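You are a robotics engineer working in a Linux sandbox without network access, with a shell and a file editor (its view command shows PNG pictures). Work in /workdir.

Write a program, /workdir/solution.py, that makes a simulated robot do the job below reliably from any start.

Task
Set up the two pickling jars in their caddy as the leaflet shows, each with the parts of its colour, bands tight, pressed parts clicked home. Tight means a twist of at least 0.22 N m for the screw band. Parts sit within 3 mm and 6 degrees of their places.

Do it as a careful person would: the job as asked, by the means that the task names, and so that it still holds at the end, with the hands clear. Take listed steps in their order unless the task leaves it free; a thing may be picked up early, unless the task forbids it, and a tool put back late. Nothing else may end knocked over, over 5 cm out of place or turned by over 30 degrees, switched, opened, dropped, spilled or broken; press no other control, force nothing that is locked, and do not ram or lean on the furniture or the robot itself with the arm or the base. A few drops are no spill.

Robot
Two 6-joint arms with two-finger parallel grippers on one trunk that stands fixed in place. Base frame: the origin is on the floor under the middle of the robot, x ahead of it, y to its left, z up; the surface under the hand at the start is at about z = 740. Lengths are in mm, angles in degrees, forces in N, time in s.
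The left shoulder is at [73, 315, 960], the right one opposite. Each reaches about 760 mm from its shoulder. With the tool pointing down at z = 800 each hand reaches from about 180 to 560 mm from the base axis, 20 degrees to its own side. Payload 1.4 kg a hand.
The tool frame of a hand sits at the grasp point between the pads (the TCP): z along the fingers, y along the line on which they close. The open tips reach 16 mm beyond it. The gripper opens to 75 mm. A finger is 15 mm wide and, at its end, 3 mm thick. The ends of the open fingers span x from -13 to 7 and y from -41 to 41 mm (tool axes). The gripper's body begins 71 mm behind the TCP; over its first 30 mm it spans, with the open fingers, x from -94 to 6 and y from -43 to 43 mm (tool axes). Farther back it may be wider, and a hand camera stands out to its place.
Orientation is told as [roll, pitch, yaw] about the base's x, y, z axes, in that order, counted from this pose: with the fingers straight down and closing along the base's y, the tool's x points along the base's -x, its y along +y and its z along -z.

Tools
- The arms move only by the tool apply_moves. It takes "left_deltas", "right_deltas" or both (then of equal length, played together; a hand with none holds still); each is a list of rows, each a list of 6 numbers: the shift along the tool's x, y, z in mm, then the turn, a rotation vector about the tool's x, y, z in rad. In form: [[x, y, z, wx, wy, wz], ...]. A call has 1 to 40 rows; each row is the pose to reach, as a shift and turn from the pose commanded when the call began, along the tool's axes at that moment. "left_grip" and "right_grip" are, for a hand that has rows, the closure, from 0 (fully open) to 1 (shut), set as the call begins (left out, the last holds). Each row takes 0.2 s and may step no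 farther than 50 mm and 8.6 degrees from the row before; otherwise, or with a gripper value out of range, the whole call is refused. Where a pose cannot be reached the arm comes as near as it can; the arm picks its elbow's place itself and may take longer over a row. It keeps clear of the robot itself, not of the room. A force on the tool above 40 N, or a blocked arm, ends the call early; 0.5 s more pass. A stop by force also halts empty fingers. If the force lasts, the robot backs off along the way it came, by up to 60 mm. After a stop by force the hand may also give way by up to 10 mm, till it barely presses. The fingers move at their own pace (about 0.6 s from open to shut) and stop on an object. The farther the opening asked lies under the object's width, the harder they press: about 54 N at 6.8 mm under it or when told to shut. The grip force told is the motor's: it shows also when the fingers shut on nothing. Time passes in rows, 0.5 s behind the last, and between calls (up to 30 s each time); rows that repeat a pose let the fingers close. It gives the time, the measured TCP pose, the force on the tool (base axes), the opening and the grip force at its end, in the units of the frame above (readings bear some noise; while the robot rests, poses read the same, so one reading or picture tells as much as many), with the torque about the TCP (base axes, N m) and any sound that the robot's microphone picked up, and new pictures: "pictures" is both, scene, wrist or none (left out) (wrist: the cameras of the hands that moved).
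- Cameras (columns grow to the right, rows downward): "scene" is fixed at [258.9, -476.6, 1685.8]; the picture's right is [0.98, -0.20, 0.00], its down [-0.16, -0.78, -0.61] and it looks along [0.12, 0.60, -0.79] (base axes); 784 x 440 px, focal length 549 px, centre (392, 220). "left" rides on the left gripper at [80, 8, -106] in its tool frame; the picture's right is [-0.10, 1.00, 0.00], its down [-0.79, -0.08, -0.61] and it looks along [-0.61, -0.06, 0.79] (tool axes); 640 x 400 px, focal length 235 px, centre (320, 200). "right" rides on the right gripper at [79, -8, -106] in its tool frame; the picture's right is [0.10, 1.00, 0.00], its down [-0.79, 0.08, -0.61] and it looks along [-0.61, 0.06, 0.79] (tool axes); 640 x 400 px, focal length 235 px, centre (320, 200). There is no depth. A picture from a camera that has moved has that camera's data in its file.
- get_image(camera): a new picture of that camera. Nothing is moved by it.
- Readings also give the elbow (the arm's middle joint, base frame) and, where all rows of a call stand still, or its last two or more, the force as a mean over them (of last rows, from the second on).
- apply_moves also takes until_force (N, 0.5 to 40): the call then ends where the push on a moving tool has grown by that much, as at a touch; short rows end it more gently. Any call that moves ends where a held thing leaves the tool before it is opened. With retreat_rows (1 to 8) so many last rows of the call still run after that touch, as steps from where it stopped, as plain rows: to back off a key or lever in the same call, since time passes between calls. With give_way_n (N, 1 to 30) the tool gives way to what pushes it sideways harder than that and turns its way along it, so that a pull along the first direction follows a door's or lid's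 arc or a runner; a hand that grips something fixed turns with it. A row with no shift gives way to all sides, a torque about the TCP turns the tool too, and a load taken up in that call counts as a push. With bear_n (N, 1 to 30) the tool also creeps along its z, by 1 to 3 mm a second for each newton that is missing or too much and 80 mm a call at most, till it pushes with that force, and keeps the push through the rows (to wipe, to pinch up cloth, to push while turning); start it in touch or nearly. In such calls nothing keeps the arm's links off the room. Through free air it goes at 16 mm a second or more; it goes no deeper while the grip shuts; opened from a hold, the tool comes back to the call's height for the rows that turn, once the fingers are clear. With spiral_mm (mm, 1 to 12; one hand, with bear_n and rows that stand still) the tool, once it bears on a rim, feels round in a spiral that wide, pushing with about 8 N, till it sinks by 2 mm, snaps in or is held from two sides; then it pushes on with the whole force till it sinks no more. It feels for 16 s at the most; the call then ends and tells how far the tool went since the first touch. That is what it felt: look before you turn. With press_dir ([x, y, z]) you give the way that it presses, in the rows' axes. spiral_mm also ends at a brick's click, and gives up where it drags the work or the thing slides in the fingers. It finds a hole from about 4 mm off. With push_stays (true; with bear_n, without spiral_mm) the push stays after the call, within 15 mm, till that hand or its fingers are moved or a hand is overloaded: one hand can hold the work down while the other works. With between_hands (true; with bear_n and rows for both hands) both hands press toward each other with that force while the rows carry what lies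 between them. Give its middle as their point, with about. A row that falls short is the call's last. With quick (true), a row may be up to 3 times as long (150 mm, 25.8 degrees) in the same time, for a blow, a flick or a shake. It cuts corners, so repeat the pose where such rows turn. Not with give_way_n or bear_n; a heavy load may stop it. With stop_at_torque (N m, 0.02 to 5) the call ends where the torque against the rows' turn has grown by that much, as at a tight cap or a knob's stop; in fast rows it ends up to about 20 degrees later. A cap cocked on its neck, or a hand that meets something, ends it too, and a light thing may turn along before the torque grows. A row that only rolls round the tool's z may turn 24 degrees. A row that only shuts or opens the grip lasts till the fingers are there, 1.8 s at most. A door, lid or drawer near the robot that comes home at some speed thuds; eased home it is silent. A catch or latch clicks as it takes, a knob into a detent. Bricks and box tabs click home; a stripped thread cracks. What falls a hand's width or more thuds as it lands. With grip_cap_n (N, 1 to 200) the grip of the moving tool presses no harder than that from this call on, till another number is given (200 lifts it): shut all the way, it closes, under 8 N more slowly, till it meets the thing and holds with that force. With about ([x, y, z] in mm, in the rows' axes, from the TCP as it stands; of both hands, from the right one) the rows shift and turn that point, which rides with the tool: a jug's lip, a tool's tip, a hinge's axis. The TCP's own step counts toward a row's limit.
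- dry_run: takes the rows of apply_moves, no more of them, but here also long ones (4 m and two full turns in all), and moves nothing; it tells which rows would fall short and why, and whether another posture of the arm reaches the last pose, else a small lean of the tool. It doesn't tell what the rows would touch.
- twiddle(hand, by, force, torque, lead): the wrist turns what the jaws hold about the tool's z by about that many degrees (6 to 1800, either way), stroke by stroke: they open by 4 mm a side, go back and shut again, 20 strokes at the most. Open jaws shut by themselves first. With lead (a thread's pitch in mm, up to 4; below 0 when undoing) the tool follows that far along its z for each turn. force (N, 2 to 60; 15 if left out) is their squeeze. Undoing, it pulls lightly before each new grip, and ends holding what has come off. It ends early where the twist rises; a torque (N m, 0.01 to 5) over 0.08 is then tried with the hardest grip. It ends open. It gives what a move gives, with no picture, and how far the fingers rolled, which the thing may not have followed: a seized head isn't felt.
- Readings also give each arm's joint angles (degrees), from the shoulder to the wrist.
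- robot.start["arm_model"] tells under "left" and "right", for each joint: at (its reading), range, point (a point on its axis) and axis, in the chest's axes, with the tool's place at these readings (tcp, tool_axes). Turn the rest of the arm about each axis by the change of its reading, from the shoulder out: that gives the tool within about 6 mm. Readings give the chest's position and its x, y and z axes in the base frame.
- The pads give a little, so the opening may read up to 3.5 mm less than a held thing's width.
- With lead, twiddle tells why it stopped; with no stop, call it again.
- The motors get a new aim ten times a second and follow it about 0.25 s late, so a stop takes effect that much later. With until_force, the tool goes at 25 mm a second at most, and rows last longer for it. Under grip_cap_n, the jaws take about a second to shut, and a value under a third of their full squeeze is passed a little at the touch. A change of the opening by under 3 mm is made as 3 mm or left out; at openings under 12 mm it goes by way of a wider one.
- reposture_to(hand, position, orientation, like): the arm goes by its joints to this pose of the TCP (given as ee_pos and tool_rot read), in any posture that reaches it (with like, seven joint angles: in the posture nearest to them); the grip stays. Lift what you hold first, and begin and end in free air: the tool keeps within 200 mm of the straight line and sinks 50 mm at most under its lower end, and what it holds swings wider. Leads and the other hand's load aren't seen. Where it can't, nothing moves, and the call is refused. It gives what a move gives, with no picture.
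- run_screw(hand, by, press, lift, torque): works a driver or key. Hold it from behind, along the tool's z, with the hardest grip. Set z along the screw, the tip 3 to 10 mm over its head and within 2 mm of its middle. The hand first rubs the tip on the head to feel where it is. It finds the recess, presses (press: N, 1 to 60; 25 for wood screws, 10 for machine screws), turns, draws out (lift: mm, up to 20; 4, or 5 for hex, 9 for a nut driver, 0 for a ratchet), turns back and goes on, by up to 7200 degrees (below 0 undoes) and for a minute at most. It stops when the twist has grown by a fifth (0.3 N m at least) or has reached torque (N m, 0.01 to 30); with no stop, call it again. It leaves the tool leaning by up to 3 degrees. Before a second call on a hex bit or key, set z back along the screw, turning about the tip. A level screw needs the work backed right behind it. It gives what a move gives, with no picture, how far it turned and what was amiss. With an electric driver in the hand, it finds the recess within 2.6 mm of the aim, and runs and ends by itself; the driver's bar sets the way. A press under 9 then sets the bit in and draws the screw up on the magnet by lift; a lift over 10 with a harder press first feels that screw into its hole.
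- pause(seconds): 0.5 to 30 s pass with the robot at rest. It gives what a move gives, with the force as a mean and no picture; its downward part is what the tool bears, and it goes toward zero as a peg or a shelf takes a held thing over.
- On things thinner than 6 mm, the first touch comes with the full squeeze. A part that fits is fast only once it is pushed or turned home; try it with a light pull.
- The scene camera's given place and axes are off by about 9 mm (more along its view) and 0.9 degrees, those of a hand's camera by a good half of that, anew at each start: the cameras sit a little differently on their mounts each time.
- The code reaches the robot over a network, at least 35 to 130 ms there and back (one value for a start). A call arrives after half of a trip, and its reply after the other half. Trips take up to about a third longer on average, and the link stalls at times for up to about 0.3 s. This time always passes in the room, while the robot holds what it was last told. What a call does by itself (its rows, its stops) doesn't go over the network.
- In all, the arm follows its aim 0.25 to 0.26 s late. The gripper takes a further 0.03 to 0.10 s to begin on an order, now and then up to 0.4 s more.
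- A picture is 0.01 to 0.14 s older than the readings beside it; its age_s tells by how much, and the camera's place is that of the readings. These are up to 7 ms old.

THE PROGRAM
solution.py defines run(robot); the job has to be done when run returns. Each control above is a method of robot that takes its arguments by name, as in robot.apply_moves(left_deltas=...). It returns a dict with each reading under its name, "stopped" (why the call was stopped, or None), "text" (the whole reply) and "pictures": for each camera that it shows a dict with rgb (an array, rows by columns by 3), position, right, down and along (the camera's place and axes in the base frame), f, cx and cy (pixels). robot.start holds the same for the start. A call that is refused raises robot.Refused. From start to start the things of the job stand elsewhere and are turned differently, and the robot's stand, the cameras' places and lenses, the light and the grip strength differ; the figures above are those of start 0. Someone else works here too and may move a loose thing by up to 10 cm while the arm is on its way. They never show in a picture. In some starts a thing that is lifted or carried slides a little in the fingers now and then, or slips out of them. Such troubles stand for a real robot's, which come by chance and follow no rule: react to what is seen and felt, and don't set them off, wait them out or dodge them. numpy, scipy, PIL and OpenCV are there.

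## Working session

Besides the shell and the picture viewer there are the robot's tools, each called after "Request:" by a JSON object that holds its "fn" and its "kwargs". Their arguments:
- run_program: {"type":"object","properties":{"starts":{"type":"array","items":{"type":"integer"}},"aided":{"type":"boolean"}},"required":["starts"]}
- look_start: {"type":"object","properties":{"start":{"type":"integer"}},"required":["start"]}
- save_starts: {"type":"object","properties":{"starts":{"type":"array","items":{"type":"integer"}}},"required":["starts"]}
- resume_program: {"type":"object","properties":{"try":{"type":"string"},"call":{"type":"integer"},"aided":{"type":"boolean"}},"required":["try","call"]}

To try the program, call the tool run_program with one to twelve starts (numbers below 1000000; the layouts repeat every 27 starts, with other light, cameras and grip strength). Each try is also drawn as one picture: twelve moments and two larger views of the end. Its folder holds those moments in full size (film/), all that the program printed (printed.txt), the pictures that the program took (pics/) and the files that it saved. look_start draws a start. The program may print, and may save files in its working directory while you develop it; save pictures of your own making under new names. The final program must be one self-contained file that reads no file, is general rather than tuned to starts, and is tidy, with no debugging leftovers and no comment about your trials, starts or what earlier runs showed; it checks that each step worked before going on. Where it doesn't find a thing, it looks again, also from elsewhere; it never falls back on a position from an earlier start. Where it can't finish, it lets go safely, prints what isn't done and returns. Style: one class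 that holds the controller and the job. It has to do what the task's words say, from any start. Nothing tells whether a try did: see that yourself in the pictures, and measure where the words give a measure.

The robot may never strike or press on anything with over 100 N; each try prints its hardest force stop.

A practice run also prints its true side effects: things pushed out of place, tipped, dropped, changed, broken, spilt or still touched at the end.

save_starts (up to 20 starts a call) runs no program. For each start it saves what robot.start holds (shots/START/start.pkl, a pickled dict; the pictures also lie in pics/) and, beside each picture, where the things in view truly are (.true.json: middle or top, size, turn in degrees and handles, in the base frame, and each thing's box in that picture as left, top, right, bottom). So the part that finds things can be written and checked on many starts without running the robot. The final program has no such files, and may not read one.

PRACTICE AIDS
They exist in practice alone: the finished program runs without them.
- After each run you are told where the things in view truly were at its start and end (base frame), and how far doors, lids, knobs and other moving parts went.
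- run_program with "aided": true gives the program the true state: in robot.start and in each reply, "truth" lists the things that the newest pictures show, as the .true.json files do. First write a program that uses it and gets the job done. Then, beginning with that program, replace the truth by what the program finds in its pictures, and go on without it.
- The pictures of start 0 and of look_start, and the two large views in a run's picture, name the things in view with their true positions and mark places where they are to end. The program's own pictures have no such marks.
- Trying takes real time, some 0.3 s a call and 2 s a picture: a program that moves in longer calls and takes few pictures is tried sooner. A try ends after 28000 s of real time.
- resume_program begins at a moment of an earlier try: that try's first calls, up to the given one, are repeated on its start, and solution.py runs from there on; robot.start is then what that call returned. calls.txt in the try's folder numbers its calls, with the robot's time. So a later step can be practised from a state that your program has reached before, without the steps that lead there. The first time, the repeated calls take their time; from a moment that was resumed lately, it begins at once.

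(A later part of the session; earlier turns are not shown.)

```bash
cd /workdir && cat src/h_work.py
```

```text
    # ------------------------------------------------------------ taking

    def hold(self, arm, thing):
        """Makes a thing ride with the tool in the model, with its axis midway between the pads."""
        local, rates = self.relative(arm, thing)
        rows = rates @ self.covariance
        self.covariance[thing.slot], self.covariance[:, thing.slot] = rows, rows.T
        to_thing, skew = adjoint(inverse(local) @ frame(PAD)), abs(np.degrees(local[1, 2]))
        self.covariance[thing.slot, thing.slot] = rows @ rates.T + to_thing @ doubt((0.4, 2, 0.4), (2 + skew, 1, 1)) @ to_thing.T
        thing.parent, thing.local, thing.snags, thing.clearest, arm.held = arm, local, 0, 0, thing
        thing.loose = to_thing @ doubt((3, 0, 3), (skew / 2, 5, 0)) @ to_thing.T
        sideways = local[1, :3]
        points = np.array([[0, 0, apply(inverse(local), PAD[None])[0, 2] + z] for z in (-18, 18)])
        rates = np.c_[[sideways] * 2, np.cross(points, sideways)] / 0.25
        self.correct(arm, thing, Record(A=local, H=rates.T @ rates, b=-rates.T @ apply(local, points)[:, 1] / 0.25))

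    def sight(self, arm, thing):
        """Takes a picture that must not belie a thing's place."""
        if not self.confirm(self.look(arm), thing):
            raise Mishap("it isn't seen where it was")

    def close_on(self, arm, thing, grasp):
        """Brings the pads to their place on a part, and shuts them."""
        self.settle(arm, self.pose(thing) @ grasp, 1.0, 0.9, 6)
        self.grip(arm, 0, PARTS[thing.kind].squeeze)
        if not -8 < arm.opening - thing.width < 3:
            thing.misses += 1
            raise Mishap("the fingers missed it")
        self.hold(arm, thing)

    def pick(self, arm, thing, grasp):
        """Comes down on a part from above and grips it."""
        planned, opening = self.pose(thing) @ grasp, min(thing.width + (10 if thing.parent else 16), OPEN)
        self.send(arm, [arm.command] * 2, opening)
        self.travel(arm, raised(planned, 35))
        self.sight(arm, thing)
        tool = self.pose(thing) @ grasp
        q = self.joints_to(arm, raised(tool, np.array([0, 15, 30])))
        gap = self.clearance(arm, q, hand_balls(opening), [thing], [None] + ancestors(thing.parent)).min()
        if gap < 1 or length(pose_to_step(inverse(planned) @ tool) / [15, 15, 15, 0.3, 0.3, 0.3]) > 1:
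            raise Mishap("things stand otherwise than planned")
        self.settle(arm, raised(tool, 30), 3, 10)
        self.glide(arm, raised(tool, 5))
        self.sight(arm, thing)
        self.close_on(arm, thing, grasp)

    def drag(self, thing):
        """Draws a part that no grasp reaches nearer, with the shut fingertips bearing on it."""
        leg = self.plan_drag(thing)
        if np.isinf(leg.cost):
            raise DeadEnd("it is out of reach")
        arm, planned = leg.arm, self.pose(thing) @ leg.touch
        self.grip(arm, 0)
        self.travel(arm, raised(planned, 35))
        self.sight(arm, thing)
        if length((self.pose(thing) @ leg.touch - planned)[:3, 3]) > 15:
            raise Mishap("things stand otherwise than planned")
        self.settle(arm, raised(self.pose(thing) @ leg.touch, 14), 2, 3)
        self.sight(arm, thing)
        self.settle(arm, self.pose(thing) @ leg.touch, 2.5, 2.5, 2)
        arm.load = (0.5 if thing.kind == "band" else 1.5) * UP
        self.send(arm, np.linspace(arm.command, arm.q - self.yielding(arm, arm.load), 4)[1:])
        self.glide(arm, frame(leg.shift) @ self.pose(arm), 6)
        arm.load = np.zeros(3)
        self.relax(arm)
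        self.put_on_table(thing, frame(0.9 * leg.shift) @ self.pose(thing), 6, 5)
        self.glide(arm, raised(self.pose(arm), 35))
        self.grip(arm, 30)
        self.sight(arm, thing)

    def lift(self, arm, rise):
        arm.load = -PARTS[arm.held.kind].weight * UP
        self.glide(arm, raised(self.pose(arm), rise))
        self.sight(arm, arm.held)

    # ------------------------------------------------------------ placing

    def seat_of(self, thing):
        """The thing that a part belongs on, and its pose there."""
        part = PARTS[thing.kind]
        support = next(t for t in self.things if t.kind == part.on and (t is self.caddy or t.jar == thing.jar))
        return support, frame((POCKETS[thing.jar] if thing.kind == "jar" else 0, 0, part.height))

    def offset(self, thing):
        """A part's pose, counted from its seat."""
        support, seat = self.seat_of(thing)
        return inverse(self.pose(support) @ seat) @ self.pose(thing)

    def seated(self, thing):
        """Whether a part is in its seat, though perhaps not yet pressed or screwed home."""
        T, part = self.offset(thing), PARTS[thing.kind]
        aside = length(apply(T, thing.form.middle[None])[0, :2])
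        if thing.kind in FASTENED:
            return thing.fast or aside < 6.5 and -5 < T[2, 3] < part.stays and tilt(T) < 11
        return (aside < (2.8 if part.push else 2.3) and -4 < T[2, 3] < (part.stays if thing.parent in self.arms else 2.8)
                and tilt(T) < 5.5 and not (thing.form.turns and T[0, 0] < np.cos(0.1)))

    def aim(self, arm, seat, planned):
        """The tool's pose that brings the held thing to a seat; a round thing is turned as planned."""
        local = arm.held.local
        if not arm.held.form.turns:
            R = (inverse(seat) @ planned @ local)[:3, :3]
            seat = seat @ standing(np.arctan2(R[1, 0] - R[0, 1], R[0, 0] + R[1, 1]))
        return seat @ inverse(local)

    def pushing(self, arm, force, twist=0.0):
        """The command that presses the held thing down where it is."""
        middle = apply(self.pose(arm.held), arm.held.form.middle[None])[0]
        return arm.q + self.yielding(arm, -force * UP, middle, twist)

    def relax(self, arm):
        """Takes the command back to where the arm is, so that it presses on nothing."""
        self.send(arm, np.linspace(arm.command, arm.q, 4)[1:])

    def jostle(self, thing):
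        """Takes into the model that work on a part may have shifted its jar in the pocket, and the caddy."""
        for other in ancestors(self.seat_of(thing)[0]):
            shift, turn = {"jar": (0.4, 0.8), "caddy": (0.3, 0.1)}.get(other.kind, (0, 0))
            self.covariance[other.slot, other.slot] += doubt((shift, shift, 0), (0, 0, turn))

    def bear(self, arm, force):
        """Lets the held thing sink under a light push."""
        goal = self.pushing(arm, force)
        self.send(arm, [*np.linspace(arm.command, goal, 4)[1:], goal, goal])
        self.relax(arm)

    def let_go(self, arm, spare):
        thing, arm.held, arm.load = arm.held, None, np.zeros(3)
        self.grip(arm, min(thing.width + spare, OPEN))

    def set_down(self, arm, spot, planned):
        """Sets the held part on a free spot of the table."""
        thing = arm.held
        self.travel(arm, raised(self.aim(arm, spot, planned), 25))
        self.confirm(self.look(arm), thing)
        self.settle(arm, raised(self.aim(arm, spot, planned), 6), 3, 3)
        self.settle(arm, raised(self.aim(arm, spot, planned), -0.5), 3, 1.5, 2)
        self.bear(arm, 1)
        self.put_on_table(thing, frame((self.pose(thing) - spot)[:3, 3] * [1, 1, 0]) @ spot, 2, 5)
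        thing.upset = abs(tilt(spot) - PARTS[thing.kind].tilts[0]) > 1
        self.let_go(arm, 16)
        self.withdraw(arm)
        if thing.upset:
            self.lose(thing)
        else:
            self.sight(arm, thing)

    def insert(self, arm, planned):
        """Lines the held part up over the mouth of its seat and lowers it in."""
        thing, part = arm.held, PARTS[arm.held.kind]
        support, seat = self.seat_of(thing)

        def over(height, aside=np.zeros(2)):
            return self.aim(arm, self.pose(support) @ seat @ frame([*aside, height]), planned)

        def line_up(height, aside=np.zeros(2)):
            for _ in range(4):
                self.settle(arm, over(height, aside), 0.7, 1.5)
                self.sight(arm, thing)
                if length(self.offset(thing)[:2, 3] - aside) < 0.9:
                    break

        def sink(height, aside):
            self.glide(arm, over(height, aside), 5)
            for force in (3,) if thing.kind in LOOSE else (3, 6):
                if self.offset(thing)[2, 3] > height + 3:
                    self.bear(arm, force)
                    self.jostle(thing)
            return self.offset(thing)[2, 3] < height + 3

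        before = self.pose(support)[:3, 3]
        self.travel(arm, over(part.depth + 18))
        view = self.look(arm)
        if not self.confirm(view, self.caddy) or length(self.pose(support)[:3, 3] - before) > 15:
            raise Mishap("its seat isn't where it was")
        if not self.confirm(view, thing):
            raise Mishap("it isn't seen between the fingers")
        for attempt in range(5):
            aside = 1.3 * (attempt > 1) * spin(2, 2.1 * attempt)[:2, 0]
            self.settle(arm, over(part.depth + 9), 2, 4)
            line_up(part.depth + 3.5, aside)
            rest, balls = part.rest, hand_balls(arm.opening)
            if thing.kind == "bell":
                rest = part.depth + 2.5 - (apply(inverse(thing.local), balls[:, :3])[:, 2] - balls[:, 3]).min()
            steps = np.linspace(max(part.depth - 8, rest), rest, 1 + int(part.depth - rest) // 10)
            if all(sink(height, aside) for height in steps):
                if part.push:
                    self.bear(arm, part.push)
                elif thing.kind in LOOSE:
                    eye = (inverse(self.pose(support)) @ self.pose(arm.camera))[:2, 3]
                    line_up(rest, -0.8 * (thing.kind == "bell") * eye / length(eye))
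                return
        raise Mishap("it doesn't go in")

    def leave(self, arm):
        """Lets go of a part in its seat, and looks how it sits."""
        thing = arm.held
        (support, seat), T = self.seat_of(thing), self.offset(thing)
        height = min(T[2, 3], PARTS["band"].rest) if thing.kind == "band" and not thing.fast else 0
        self.attach(thing, support, seat @ frame([*np.clip(T[:2, 3], -1, 1), height], spin(2, heading(T[:3, 0]))),
                    doubt((1, 1, 1.5), (1.5, 1.5, 2 * bool(thing.form.turns))), doubt((3, 3, 5), (5, 5, 0)))
        thing.upset = False
        self.jostle(thing)
        self.let_go(arm, 10)
        self.withdraw(arm)
        self.confirm(self.look(arm), thing)
        thing.misses = int(not thing.seen)

    def pin(self, thing):
        """Takes into the model that a part which is home has only a little play."""
        support, seat = self.seat_of(thing)
        play = 2.0 if thing.kind in LOOSE else 0.7 if thing.kind == "jar" else 0.4
        H = np.linalg.inv(doubt((play, play, 0.3), (0.4, 0.4, 1.5 if thing.form.turns else 1e3)))
        home = seat if thing.form.turns else seat @ standing(heading(self.offset(thing)[:3, 0]))
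        self.correct(support, thing, Record(A=home, H=H, b=np.zeros(6)))
        thing.loose, thing.done = doubt((1, 1, 0), (0, 0, 2)) * (thing.kind == "jar"), True

    # ------------------------------------------------------------ fastening

    def press(self, arm):
        """Presses on the held part, harder each time, until it clicks."""
        self.grip(arm, 0, 45)
        for force in (12, 17, 22, 26, 30):
            shares = np.r_[0.2:1.1:0.2, 1, 1, 0.75, 0.5][:, None]
            self.send(arm, arm.q + shares * (self.pushing(arm, force) - arm.q))
            for _ in range(2):
                self.relax(arm)
            if arm.held.fast:
                break

    def swing(self, arm, band, sense):
        """The postures of a turn about a band's axis, as far as the way is clear."""
        support, seat = self.seat_of(band)
        axis = self.pose(support) @ seat
        tools = axis @ standing(sense * np.radians(np.arange(2.5, 101, 2.5))) @ inverse(axis) @ self.pose(arm)
        q = self.joints_to(arm, tools)
        gap = self.clearance(arm, q, hand_balls(OPEN), [band], ancestors(support))
        spare = np.min([joint_margin(arm.geometry, q) - 0.08, (gap - 6) / 200, 0.8 - abs(q[:, 4]), 1.8 - abs(q[:, 5])], axis=0)
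        return q[np.logical_and.accumulate((spare > 0) | (np.diff(spare, append=-9) > 0.001) & (gap > 2))]

    def tight(self, arm):
        """Twists the held band with a bounded torque, and tells whether it stands up to that."""
        for turn in range(10):
            goal = self.pushing(arm, 3, -TIGHT - 0.2)
            self.send(arm, [(arm.command + goal) / 2, goal, goal, goal])
            twist = arm.moment[2]
            if twist > TIGHT or turn > 2 and twist < 0.15:
                break
        self.relax(arm)
        return twist > TIGHT

    def tighten(self, arm):
        """Screws the held band down, stroke by stroke."""
        band = arm.held
        support, seat = self.seat_of(band)
        for _ in range(20):
            q = self.swing(arm, band, -1)
            if len(q) > 2:
                lead = self.pushing(arm, 3) - arm.q + FRICTION * np.clip(np.diff(q, axis=0, prepend=[arm.q]) / 0.004, -1, 1)
                self.send(arm, np.linspace(arm.command, arm.q + lead[0], 3)[1:])
                if self.send(arm, q + lead, stop_at_torque=0.15)["stopped"] or arm.moment[2] > 0.15:
                    band.fast = self.tight(arm)
                    if band.fast:
                        return
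                    continue
                self.relax(arm)
            pitch, height = np.radians(lean(inverse(band.local))), self.offset(band)[2, 3]
            self.attach(band, support, seat @ frame(height * UP), doubt((0.4, 0.4, 1.5), (1, 1, 0)), doubt((2, 2, 3), 2))
            self.jostle(band)
            self.let_go(arm, OPEN)
            q = self.swing(arm, band, 1)
            if len(q) < 6:
                raise Mishap("there is no room to turn it")
            self.follow(arm, q[::-4][::-1], 20)
            self.sight(arm, band)
            tool = inverse(self.pose(band)) @ self.pose(arm)
            self.close_on(arm, band, hand_pose(pad_height(band, pitch) * UP, heading(tool[:3, 1]) - np.pi / 2, pitch))
        raise Mishap("it doesn't get tight")
```

```bash
cd /workdir && cat src/i_job.py; cat dev/lab.py; cat dev/wrapper.py; cat build.sh; cat dev/ed.py; cat dev/sum.sh
```

```text
    # ------------------------------------------------------------ the steps

    def peek(self, arm, x, y, z, yaw, pitch):
        """A picture from a pose that is given for the left arm and mirrored for the right one."""
        self.travel(arm, hand_pose((x, y * arm.outward, z), np.radians(yaw) * arm.outward, np.radians(pitch)))
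        return self.new_view(arm, self.robot.get_image(camera=arm.side)["pictures"][arm.side])

    def survey(self):
        """Looks over the table with both hands and builds the model."""
        for arm in self.arms:
            self.park(arm)
        views = []
        for shift in (0, 45):
            views += [self.peek(arm, x, y + shift, z + shift / 2, *rest) for arm in self.arms for x, y, z, *rest in INNER_VIEWS]
            self.map_table(views)
            self.return_to_present()
            for arm in self.arms[::-1]:
                end = (arm.outward * MAP[self.on_table(MAP) > 0][:, 1]).max() if len(self.table_edges) else 0
                views += [self.peek(arm, x, np.clip(end - 130, 300, y) - shift, *rest) for x, y, *rest in OUTER_VIEWS]
            self.make_sense(views)
            self.return_to_present()
            if self.caddy.known:
                return self.seek(self.caddy)

    def search(self, thing, everywhere):
        """Looks for a missing thing where it was last, and then, if asked, all over the table."""
        cells = MAP[20:51:30, 10::22].reshape(-1, 3)
        cells = sorted(cells[self.on_table(cells) > 0], key=lambda cell: -cell[1] * self.active.outward)
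        last = [thing.local[:3, 3]] * 3 if thing.local[2, 3] else []
        eyes = []
        for point in last + cells * (everywhere or not last):
            if not thing.known:
                self.inspect(point, eyes)
        thing.sought = True

    def find_label(self, jar):
        """Looks at a jar's doubtful faces until it is clear which one bears the label."""
        def appeal(eye):
            way = apply(inverse(self.pose(jar)), eye[None])[0] - LABEL[2] * UP
            facing = spin(2, np.arange(4) * np.pi / 2) @ [0, -1, 0] @ way / length(way)
            return 3 * (ramp(facing, 0.25, 0.55) * ramp(jar.faces, -1.5, 0)).sum()

        eyes = []
        while not self.face_label(jar) and len(eyes) < 3 and jar.known:
            self.inspect(self.pose(jar)[:3, 3] + LABEL[2] * UP, eyes, appeal)

    def identify(self, thing):
        """Finds out from two close pictures how a fallen part lies."""
        eyes = []
        views = [self.inspect(self.middle(thing), eyes) for _ in range(2)]
        poses = frame([*self.middle(thing)[:2], TABLE]) @ stances(thing.kind, True)
        scores = np.zeros(len(poses))
        for view in views:
            self.recall(view)
            for i, pose in enumerate(poses):
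                self.put_on_table(thing, pose, 3, 8)
                A, rates = self.relative(view.arm.camera, thing)
                fitted = fit(view, thing.form, thing.shade, A, A, rates @ self.covariance @ rates.T,
                             lambda points, A: self.visible(view, thing, points, A))
                scores[i] += fitted.merit if fitted else 0
        self.put_on_table(thing, poses[scores.argmax()], 3, 8)
        thing.upset = abs(tilt(thing.local) - PARTS[thing.kind].tilts[0]) > 1
        for view in views:
            self.recall(view)
            self.observe(view, thing)
        self.return_to_present()

    def seek(self, thing):
        """Makes sure of the places of the caddy and of a part, and looks briefly for whatever else is missing."""
        needed = [self.caddy] + ancestors(thing)
        for other in (self.caddy, thing):
            eyes = []
            for _ in range(3):
                if other.known and other.misses and other.parent not in self.arms:
                    self.confirm(self.inspect(self.middle(other), eyes), other)
        for lost in self.missing():
            if lost in needed or not lost.sought:
                self.search(lost, lost in needed)
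        if thing.known and thing.upset and thing.parent is None:
            self.identify(thing)
        if thing.kind == "jar" and thing.parent is None:
            self.find_label(thing)
        if not thing.known or not self.caddy.known:
            raise DeadEnd("it can't be found")

    def advance(self, thing, away=False):
        """Takes a part one leg further on its way, and fastens it once it is in its seat."""
        part = PARTS[thing.kind]
        if thing.fast:
            return self.leave(thing.parent) if thing.parent in self.arms else self.pin(thing)
        self.seek(thing)
        arm, seated = thing.parent, self.seated(thing)
        if arm not in self.arms:
            if seated and thing.kind not in FASTENED:
                return self.pin(thing)
            leg, rise = self.plan(thing, away), part.depth - part.rest + 15 if thing.parent else 35
            if not leg.reached and thing.parent is None:
                return self.drag(thing)
            if np.isinf(leg.cost):
                raise DeadEnd("there is no way to take it there")
            arm = leg.arm
            self.pick(arm, thing, leg.grasp)
            if not seated:
                self.lift(arm, rise)
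        if not seated:
            if thing.kind == "jar":
                self.face_label(thing)
            leg = self.plan(thing, away or thing.snags > 1)
            if np.isinf(leg.cost):
                raise Mishap("it can't be taken on with this grasp")
            if leg.spot is not None:
                return self.set_down(arm, leg.spot, leg.tool)
            self.insert(arm, leg.tool)
        if thing.kind in FASTENED and not thing.fast and abs(lean(self.pose(arm))) < 63:
            (self.tighten if thing.kind == "band" else self.press)(arm)
        if thing.kind in FASTENED and not self.seated(thing):
            raise Mishap("it doesn't go home")
        self.leave(arm)

    def recover(self):
        """After a mishap: finds out what the hand holds, leaves it if it stands firm, and takes the hand clear."""
        arm, thing = self.active, self.active.held
        arm.load = arm.load * bool(thing)
        self.relax(arm)
        if thing:
            thing.snags += 1
            self.grip(arm, 0, PARTS[thing.kind].squeeze)
            gone, T = arm.opening < thing.width - 9, self.offset(thing)
            if self.seated(thing) or gone and length(T[:2, 3]) < 15 and tilt(T) < 15:
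                self.leave(arm)
            elif gone:
                self.lose(thing)
                self.let_go(arm, 10)
                if thing is self.tamper and length(thing.local[:2, 3] - self.holder.local[:2, 3]) < 20:
                    self.stand_tamper()
                    thing.misses = 1
        elif arm.shut:
            self.grip(arm, min(arm.opening + 10, OPEN))
        self.withdraw(arm)

    def persist(self, label, action, finished, attempts):
        """Repeats an action until it is finished, and recovers from each mishap on the way."""
        for arm in self.arms:
            arm.shunned = []
        for _ in range(attempts):
            if finished():
                break
            try:
                action()
            except DeadEnd as mishap:
                print(f"{label}: {mishap}")
                break
            except (Mishap, self.robot.Refused) as mishap:
                print(f"{label}: {mishap}")
                self.active.shunned.append(self.active.goal)
                for _ in range(3):
                    with suppress(Mishap, self.robot.Refused):
                        self.recover()
                        break

    def put_away(self, thing):
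        leg = self.plan(thing, away=True)
        if np.isinf(leg.cost):
            raise DeadEnd("there is no place to put it down")
        self.set_down(thing.parent, leg.spot, leg.tool)

    def handle(self, thing, early=False):
        """Works on a part until it is home or, if early, until it lies within easy reach; ends with empty hands."""
        def finished():
            return not (thing.parent in self.arms or thing.known and self.barred(thing)) if early else thing.done

        self.persist(title(thing), lambda: self.advance(thing, early), finished, 6 if early else 16)
        self.persist(title(thing), lambda: self.put_away(thing), lambda: thing.parent not in self.arms, 4)

    def steps(self):
        """The parts in the leaflet's order, step by step, those of the farther jar first."""
        pockets = {colour: apply(self.pose(self.caddy), np.array([[x, 0, 0]]))[0] for colour, x in POCKETS.items()}
        for kind in STACK:
            pair = [thing for thing in self.things if thing.kind == kind]
            if kind in PLAIN:
                pair.sort(key=lambda thing: thing.local[1, 3])
                for thing, colour in zip(pair, sorted(COLOURS, key=lambda colour: pockets[colour][1])):
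                    thing.jar = colour
            yield sorted(pair, key=lambda thing: -pockets[thing.jar][0])
        yield [self.tamper]

    def work(self):
        self.persist("survey", self.survey, lambda: self.caddy.known, 3)
        steps = list(self.steps()) if self.caddy.known else []
        self.order = sum(steps, [])
        for thing in self.order[:1:-1]:
            self.handle(thing, early=True)
        for due in accumulate(steps):
            for thing in due * 2:
                if not any(arm.held for arm in self.arms):
                    self.handle(thing)
            if not all(thing.done for thing in due):
                break
        for arm in self.arms:
            self.persist("withdrawing", lambda: self.park(arm), lambda: not arm.out, 4)
        left = [title(thing) for thing in self.things if thing.kind in PARTS and not thing.done]
        print("Not done: " + ", ".join(left) if left else "Both jars are set up.")


def run(robot):
    Pickler(robot).work()
"""Development wrapper: logs, keeps pictures with overlays, pickles the state for resume_program."""
import os
os.environ['OMP_NUM_THREADS']=os.environ['OPENBLAS_NUM_THREADS']='1'
import sys, pickle, time, traceback, zlib
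sys.path.insert(0,'/workdir/dev')
from show import *
class Counter:
    def __init__(s,robot,n=0): s.r=robot; s.n=n; s.start=robot.start; s.Refused=robot.Refused; s.last=None; s.t=0
    def __getattr__(s,name):
        f=getattr(s.r,name)
        def g(**kw):
            s.n+=1; rep=f(**kw); s.last=rep; s.t=rep.get("t",s.t)
            extra=[l for l in rep['text'].split('\n') if not l.startswith(('t:','left_','right_','chest','left joints','right joints','stops so far'))]
            if extra and name!='get_image': log(f'   [{s.n}]',' | '.join(extra)[:300])
            return rep
        return g
def log(*a):
    with open('log.txt','a') as f: print(*a,file=f)
def name(t): return f"{(t.jar or '')[:1]}.{t.kind}"
def off(c,t):
    T=c.offset(t); return f"{T[:3,3].round(1)} tilt {np.degrees(np.arccos(min(T[2,2],1))):.1f}"
def traced(fn):
    def g(s,*a,**k):
        n=s.robot.n; r=getattr(Pickler,fn)(s,*a,**k); arm=s.active
        if fn!='settle' or s.verbose>1: log(f'  {fn} [{n}-{s.robot.n}]',*[x for x in a if isinstance(x,(int,float))],'off '+off(s,arm.held) if arm.held and length(s.offset(arm.held)[:3,3])<70 else '','F',arm.force.round(1),'Mz',arm.moment[2],'w',arm.opening,*([r] if isinstance(r,(bool,np.bool_)) else []))
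        return r
    return g
class Lab(Pickler):
    verbose=1; only_early=False
    def state(s):
        r=s.robot; s.robot=None; s.calls=r.n; F=[t.form for t in s.things]
        for t in s.things: t.form=None
        b=pickle.dumps(s); s.robot=r
        for t,f in zip(s.things,F): t.form=f
        return b
    def save(s,tag): open(f'state_{s.robot.n}.pkl','wb').write(s.state()); log(f'== {tag} at call {s.robot.n} t {s.robot.t} real {time.time()%1e5:.0f}')
    @staticmethod
    def thaw(b):
        s=pickle.loads(b)
        for t in s.things: t.form=SHAPES[t.kind]
        for a in s.arms: a.fingers.form=SHAPES['fingers']
        if not hasattr(s,"chance"): s.chance=np.random.default_rng(0)
        if not hasattr(s,"order"): s.order=[]
        for t in s.things:
            for k,v in dict(clearest=0,upset=False,snags=0,righting=False,width=PARTS[t.kind].width if t.kind in PARTS else 0).items(): t.__dict__.setdefault(k,v)
        for a in s.arms:
            a.geometry.limits[2,0]=np.radians(-71)
            for k,v in dict(shut=False,goal=np.zeros(6),shunned=[],astray=False).items(): a.__dict__.setdefault(k,v)
        return s
    @staticmethod
    def load(run,n,robot):
        s=Lab.thaw(open(glob.glob(f'/workdir/runs/{run}/state_{n}.pkl')[0],'rb').read()); s.robot=Counter(robot,s.calls); return s
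    def new_view(s,arm,picture):
        if s.robot is not None and hasattr(s.robot,'n'):
            pic=dict(picture); pic['rgb']=cv2.imencode('.png',pic['rgb'])[1]
            pickle.dump((zlib.compress(s.state(),1),arm.side,pic),open(f'look_{s.robot.n}.pkl','wb'))
        return super().new_view(arm,picture)
    def look(s,arm):
        was=[t.known for t in s.things]; v=super().look(arm); n=s.robot.n
        tcp=s.pose(arm)[:3,3]; near=[t for t in s.things if t.seen is False or t.seen and length(apply(s.pose(t),t.form.middle[None])[0]-tcp)<90]
        log(f'   look {n}:',*[f"{name(t)}{'' if t.seen else '!'}({t.fitted.count},{t.fitted.coloured:.2f},{t.fitted.support:.2f})" for t in near if t.fitted], *(['off',off(s,arm.held)] if arm.held and length(s.offset(arm.held)[:3,3])<70 else []),
            *[f"{'FOUND' if t.known else 'LOST'} {name(t)} {s.pose(t)[:3,3].round()}" for t,w in zip(s.things,was) if t.known!=w])
        return v
    def glide(s,arm,goal,*a,**k):
        rep=super().glide(arm,goal,*a,**k); T=s.pose(arm)
        if s.verbose>1: log(f'    glide {s.robot.n} miss',T[:3,3]-goal[:3,3],np.degrees(length(pose_to_step(inverse(T)@goal)[3:])).round(1),'F',arm.force)
        return rep
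    def plan(s,thing,away=False):
        t=time.process_time(); leg=super().plan(thing,away); T=s.pose(thing)@leg.grasp
        f=lambda T:f"{T[:3,3].round()} yaw {np.degrees(heading(T[:3,1]))-90:.0f} lean {np.degrees(np.arctan2(T[2,0],-T[2,2])):.0f}"
        if not getattr(s,'quiet',0): log(f' plan {name(thing)} {leg.arm.side} cost {leg.cost:.1f} {f(T) if not leg.arm.held else "held"} -> {"RELAY" if leg.spot is not None else "seat"} {f(leg.tool)} ({time.process_time()-t:.1f}s)')
        return leg
    def plan_drag(s,thing):
        b=super().plan_drag(thing)
        if np.isfinite(b.cost): T=s.pose(thing)@b.touch; log(' drag',name(thing),s.middle(thing).round(),b.arm.side,b.cost.round(1),b.shift.round(),'z',T[:3,2],'x',T[:3,0])
        return b
    def survey(s):
        if s.caddy.known: return
        super().survey(); log('survey missing',[name(t) for t in s.missing()],'table',s.table_edges[:,2],*[f'{name(t)}{s.pose(t)[:2,3].round()}' for t in s.things],[t.faces.round(1) for t in s.things[:2]])
    def handle(s,thing,early=False):
        if not (early and any(t.done for t in s.things)) and (early or not s.only_early): super().handle(thing,early)
    def barred(s,thing):
        q=getattr(s,'quiet',0); s.quiet=True; r=super().barred(thing); s.quiet=q
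        if r: log('BARRED',name(thing))
        return r
    def identify(s,thing):
        super().identify(thing); log(f'IDENTIFIED [{s.robot.n}]',name(thing),s.middle(thing).round(),'tilt',tilt(thing.local).round(),'yaw',np.degrees(heading(thing.local[:3,2])).round())
    def steps(s):
        if s.order: return [s.order[i:i+2] for i in range(0,len(s.order),2)]
        return super().steps()
    def advance(s,thing,away=False):
        s.save(name(thing))
        try: return super().advance(thing,away)
        except Mishap as e: log(f'MISHAP [{s.robot.n}] {name(thing)}: {e}',[f.name for f in traceback.extract_tb(e.__traceback__)][2:]); raise
    def pin(s,thing): log(f' DONE {name(thing)} {off(s,thing)}',thing.faces.round(1) if thing.kind=='jar' else ''); super().pin(thing)
    def inspect(s,point,*a): log('  inspect',point.round()); return super().inspect(point,*a)
    def get(s,kind,jar=None): return next(t for t in s.things if t.kind==kind and t.jar==jar)
    def work(s):
        super().work(); s.save('end'); log('cpu',time.process_time())
    for fn in ('bear','press','tight','tighten','leave','close_on','insert','set_down','recover','settle','drag'): locals()[fn]=traced(fn)
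def replay(run,n):
    b,side,pic=pickle.load(open(glob.glob(f'/workdir/runs/{run}/look_{n}.pkl')[0],'rb')); c=Lab.thaw(zlib.decompress(b)); pic['rgb']=cv2.imdecode(pic['rgb'],1)
    arm=c.arms[SIDES.index(side)]; v=c.new_view(arm,pic); return c,arm,v
import sys; sys.path.insert(0,'/workdir/dev')
from lab import *
Lab.verbose=2
def run(robot): Lab(Counter(robot)).work()
#!/bin/sh
cat /workdir/src/[a-z]_*.py > /workdir/dev/job.py
def sub(f,a,b,n=1):
    s=open(f'/workdir/src/{f}.py').read(); assert s.count(a)>=1,(f,a); assert n==0 or s.count(a)==n,(f,a,s.count(a)); open(f'/workdir/src/{f}.py','w').write(s.replace(a,b))
def between(f,a,b,new):
    s=open(f'/workdir/src/{f}.py').read(); i=s.index(a); j=s.index(b,i+1) if b else len(s); open(f'/workdir/src/{f}.py','w').write(s[:i]+new+s[j:])
#!/bin/sh
# sum.sh RUN : mishaps and oddities of each start
for d in /workdir/runs/$1_start*; do echo "#### $(basename $d) $(tail -2 $d/log.txt | tr '\n' ' ') | $(tail -1 $d/printed.txt)"; grep -E 'MISHAP|LOST|FOUND|out of reach|stopped|survey missing \[.[^]]|heard.*(thud|crack)' $d/log.txt | sed -E 's/^ +look ([0-9]+):.*((LOST|FOUND).*)/  look \1 \2/; s/ table \[.*//; s/; the commanded pose is now the measured one//' | cut -c1-${2:-170} | head -${3:-25}; done
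```

```bash
cd /workdir && rm -rf src_v3 && cp -r src src_v3 && cd dev && cat t19.py t20.py t21.py t23.py; cat zoom.py
```

```text
from lab import *
import sys
run=sys.argv[1]; nm=sys.argv[2]
for n in sys.argv[3:]:
    c,arm,v=replay(run,n); t=next(t for t in c.things if name(t)==nm); f=t.faces.copy(); c.observe_all(v)
    print(n,arm.side,c.pose(t)[:2,3].round(),np.degrees(heading(c.pose(t)[:3,0])).round(),f.round(1),t.faces.round(1),t.seen,t.fitted and (t.fitted.count,round(t.fitted.coloured,2),round(t.fitted.support,2)),c.pose(arm.camera)[:3,3].round())
from lab import *
c=Lab.thaw(open('/workdir/runs/036_start77/state_569.pkl','rb').read()); t=c.get('grommet','purple')
t.righting=True; t.width=2*t.form.radius; kinds,lee=c.grasp_kinds(t); pose=c.pose(t); print(pose.round(2),t.width)
s=c.grasps(t,pose,kinds,None,lee); P=np.arange(-180,180,5); f=lambda cost:[(a,P[np.isfinite(r)].tolist()) for a,r in zip('LR',cost.reshape(2,-1))]
print('start',f(s.cost)); spots=c.free_spots(t); print(len(spots),{tuple(x[:2,3].round(-1)) for x in spots})
by={}
for x in spots: k=round(tilt(x)); by[k]=np.minimum(by.get(k,np.inf),c.grasps(t,x,kinds,None,lee).cost)
for k,v in by.items(): print(k,f(v))
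from lab import *
import sys,re
out=[]
def rl(s,view,jar):
    A = s.relative(view.arm.camera, jar)[0]
    spots = LABEL + np.array([[[x, 0, z] for x in np.linspace(-16, 16, 13)] for z in range(-24,25,4)])
    for face in range(4):
        eye = inverse(A @ standing(face * np.pi / 2))[:3, 3] - LABEL
        points = spots @ spin(2, face * np.pi / 2).T
        seen = s.visible(view, jar, points.reshape(-1, 3), A).reshape(13, -1)[[2,4,8,10]].all(0)
        if -eye[1] > 0.3 * length(eye) and seen.sum() > 3:
            L = np.log(sample(view.rgb, project(view, apply(A, points[:, seen])))[..., 1:] + 4).mean(-1)
            cs=np.minimum(np.median(L[2:7]-L[:5],1),np.median(L[6:11]-L[8:],1))
            out.append((cs[2],cs[1:4].max(),cs.max(),jar.fitted.support,jar.jar=='orange',int(run[-2:]),n,face,seen.mean()))
Lab.read_label=rl
for run in sys.argv[1:]:
    for n in sorted(int(f.split('_')[-1][:-4]) for f in glob.glob(f'/workdir/runs/{run}/look_*.pkl'))[12:34]:
        c,arm,v=replay(run,n)
        for j in c.things[:2]:
            if j.known: c.observe(v,j)
o=np.array(out); np.save('/tmp/lab.npy',o); b=[-9,0,.05,.1,.15,.2,.25,.3,.4,.5,.7,9]; print(b)
for col in (0,1):
    for k in range(3): print(col,k,np.histogram(o[o[:,4]==col,k],b)[0])
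print(o[(o[:,2]>.15)&(o[:,0]<.25)].round(2))
from lab import *
import sys
rng=np.random.default_rng(1)
for a in sys.argv[1:]:
    run,n,nm=a.split(':'); c,arm,v=replay(run,n); t=next(t for t in c.things if name(t)==nm)
    E,rates=c.relative(arm.camera,t); vis=lambda p,A:c.visible(v,t,p,A); C=doubt(5,(3,3,5)); A=E; best=None
    for scale in (1,.5,.25,.12):
        F=[fit(v,t.form,t.shade,A@step_to_pose(s*scale),E,4*C,vis,k%2==0 and scale==1) for k,s in enumerate(rng.multivariate_normal(np.zeros(6),C,60))]; best=max([f for f in F if f]+([best] if best else []),key=lambda f:f.merit); A=best.A
        d=pose_to_step(inverse(E)@A); print(a,scale,round(best.support,2),d[:3].round(1),np.degrees(d[3:]).round(1))
    c.observe_all(v); print('   ',*[f"{name(t)}{'' if t.seen else '!'}({t.fitted.count},{t.fitted.support:.2f})" for t in c.things if t.seen is not None])
    print('    errors',np.degrees(arm.errors[0]).round(1),'base',pose_to_step(arm.base.local)[:3].round(1),'mount',arm.camera.local[:3,3].round(1),'f',v.f)
# zoom.py NAME size RUN:N ... : raw and overlaid close-ups round a thing
from lab import *
ims=[];raw=[]; nm=sys.argv[1]; half=float(sys.argv[2]); W=int(os.environ.get('W',380))
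for a in sys.argv[3:]:
    if ':' in a: run,n=a.split(':')
    else: n=a
    c,arm,v=replay(run,n)
    if not os.environ.get('PRE'): c.observe_all(v)
    t=next(t for t in c.things if name(t)==nm); cam=c.recall(v); P=apply(inverse(cam),c.middle(t)[None]); uv=project(v,P)[0]; r=half*v.f/P[0,2]; k=W/2/r
    M=np.array([[-k,0,W/2+k*uv[0]],[0,-k,W/2+k*uv[1]]]); im=cv2.warpAffine((255*(v.rgb/255.)**.75).astype(np.uint8),M,(W,W),flags=cv2.INTER_CUBIC); ov=im.copy()
    for o in c.things:
        if o.known:
            A=inverse(cam)@c.pose(o); X,_=edges(v,o.form,A); X=X[c.visible(v,o,X,A)]
            for p in project(v,apply(A,X))@M[:,:2].T+M[:,2]: cv2.circle(ov,tuple(np.rint(p).astype(int).tolist()),1,((0,255,0) if o.seen is not False else (255,0,0)) if o is t else (0,200,255),-1)
    cv2.putText(im,f'{run[-2:]}:{n}',(5,20),0,.6,(255,255,0),2); raw.append(im); ims.append(ov)
n=max(1,min(len(ims),1920//W)); rows=[]
for i in range(0,len(ims),n):
    pad=[ims[0]*0]*(n-len(ims[i:i+n])); rows+=raw[i:i+n]+pad+([] if os.environ.get('RAW') else ims[i:i+n]+pad)
sheet(rows,n)
```

```bash
cd /workdir && ls runs | tail -20; df -h /workdir | tail -1
```

```text
032_start55
032_start56
033_start4
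033_start52
034_start4
034_start52
035_start65
035_start66
035_start67
035_start68
035_start70
035_start71
036_start66
036_start72
036_start73
036_start74
036_start75
036_start76
036_start77
036_start78
/dev/vda        252G   10G   72G  13% /
```

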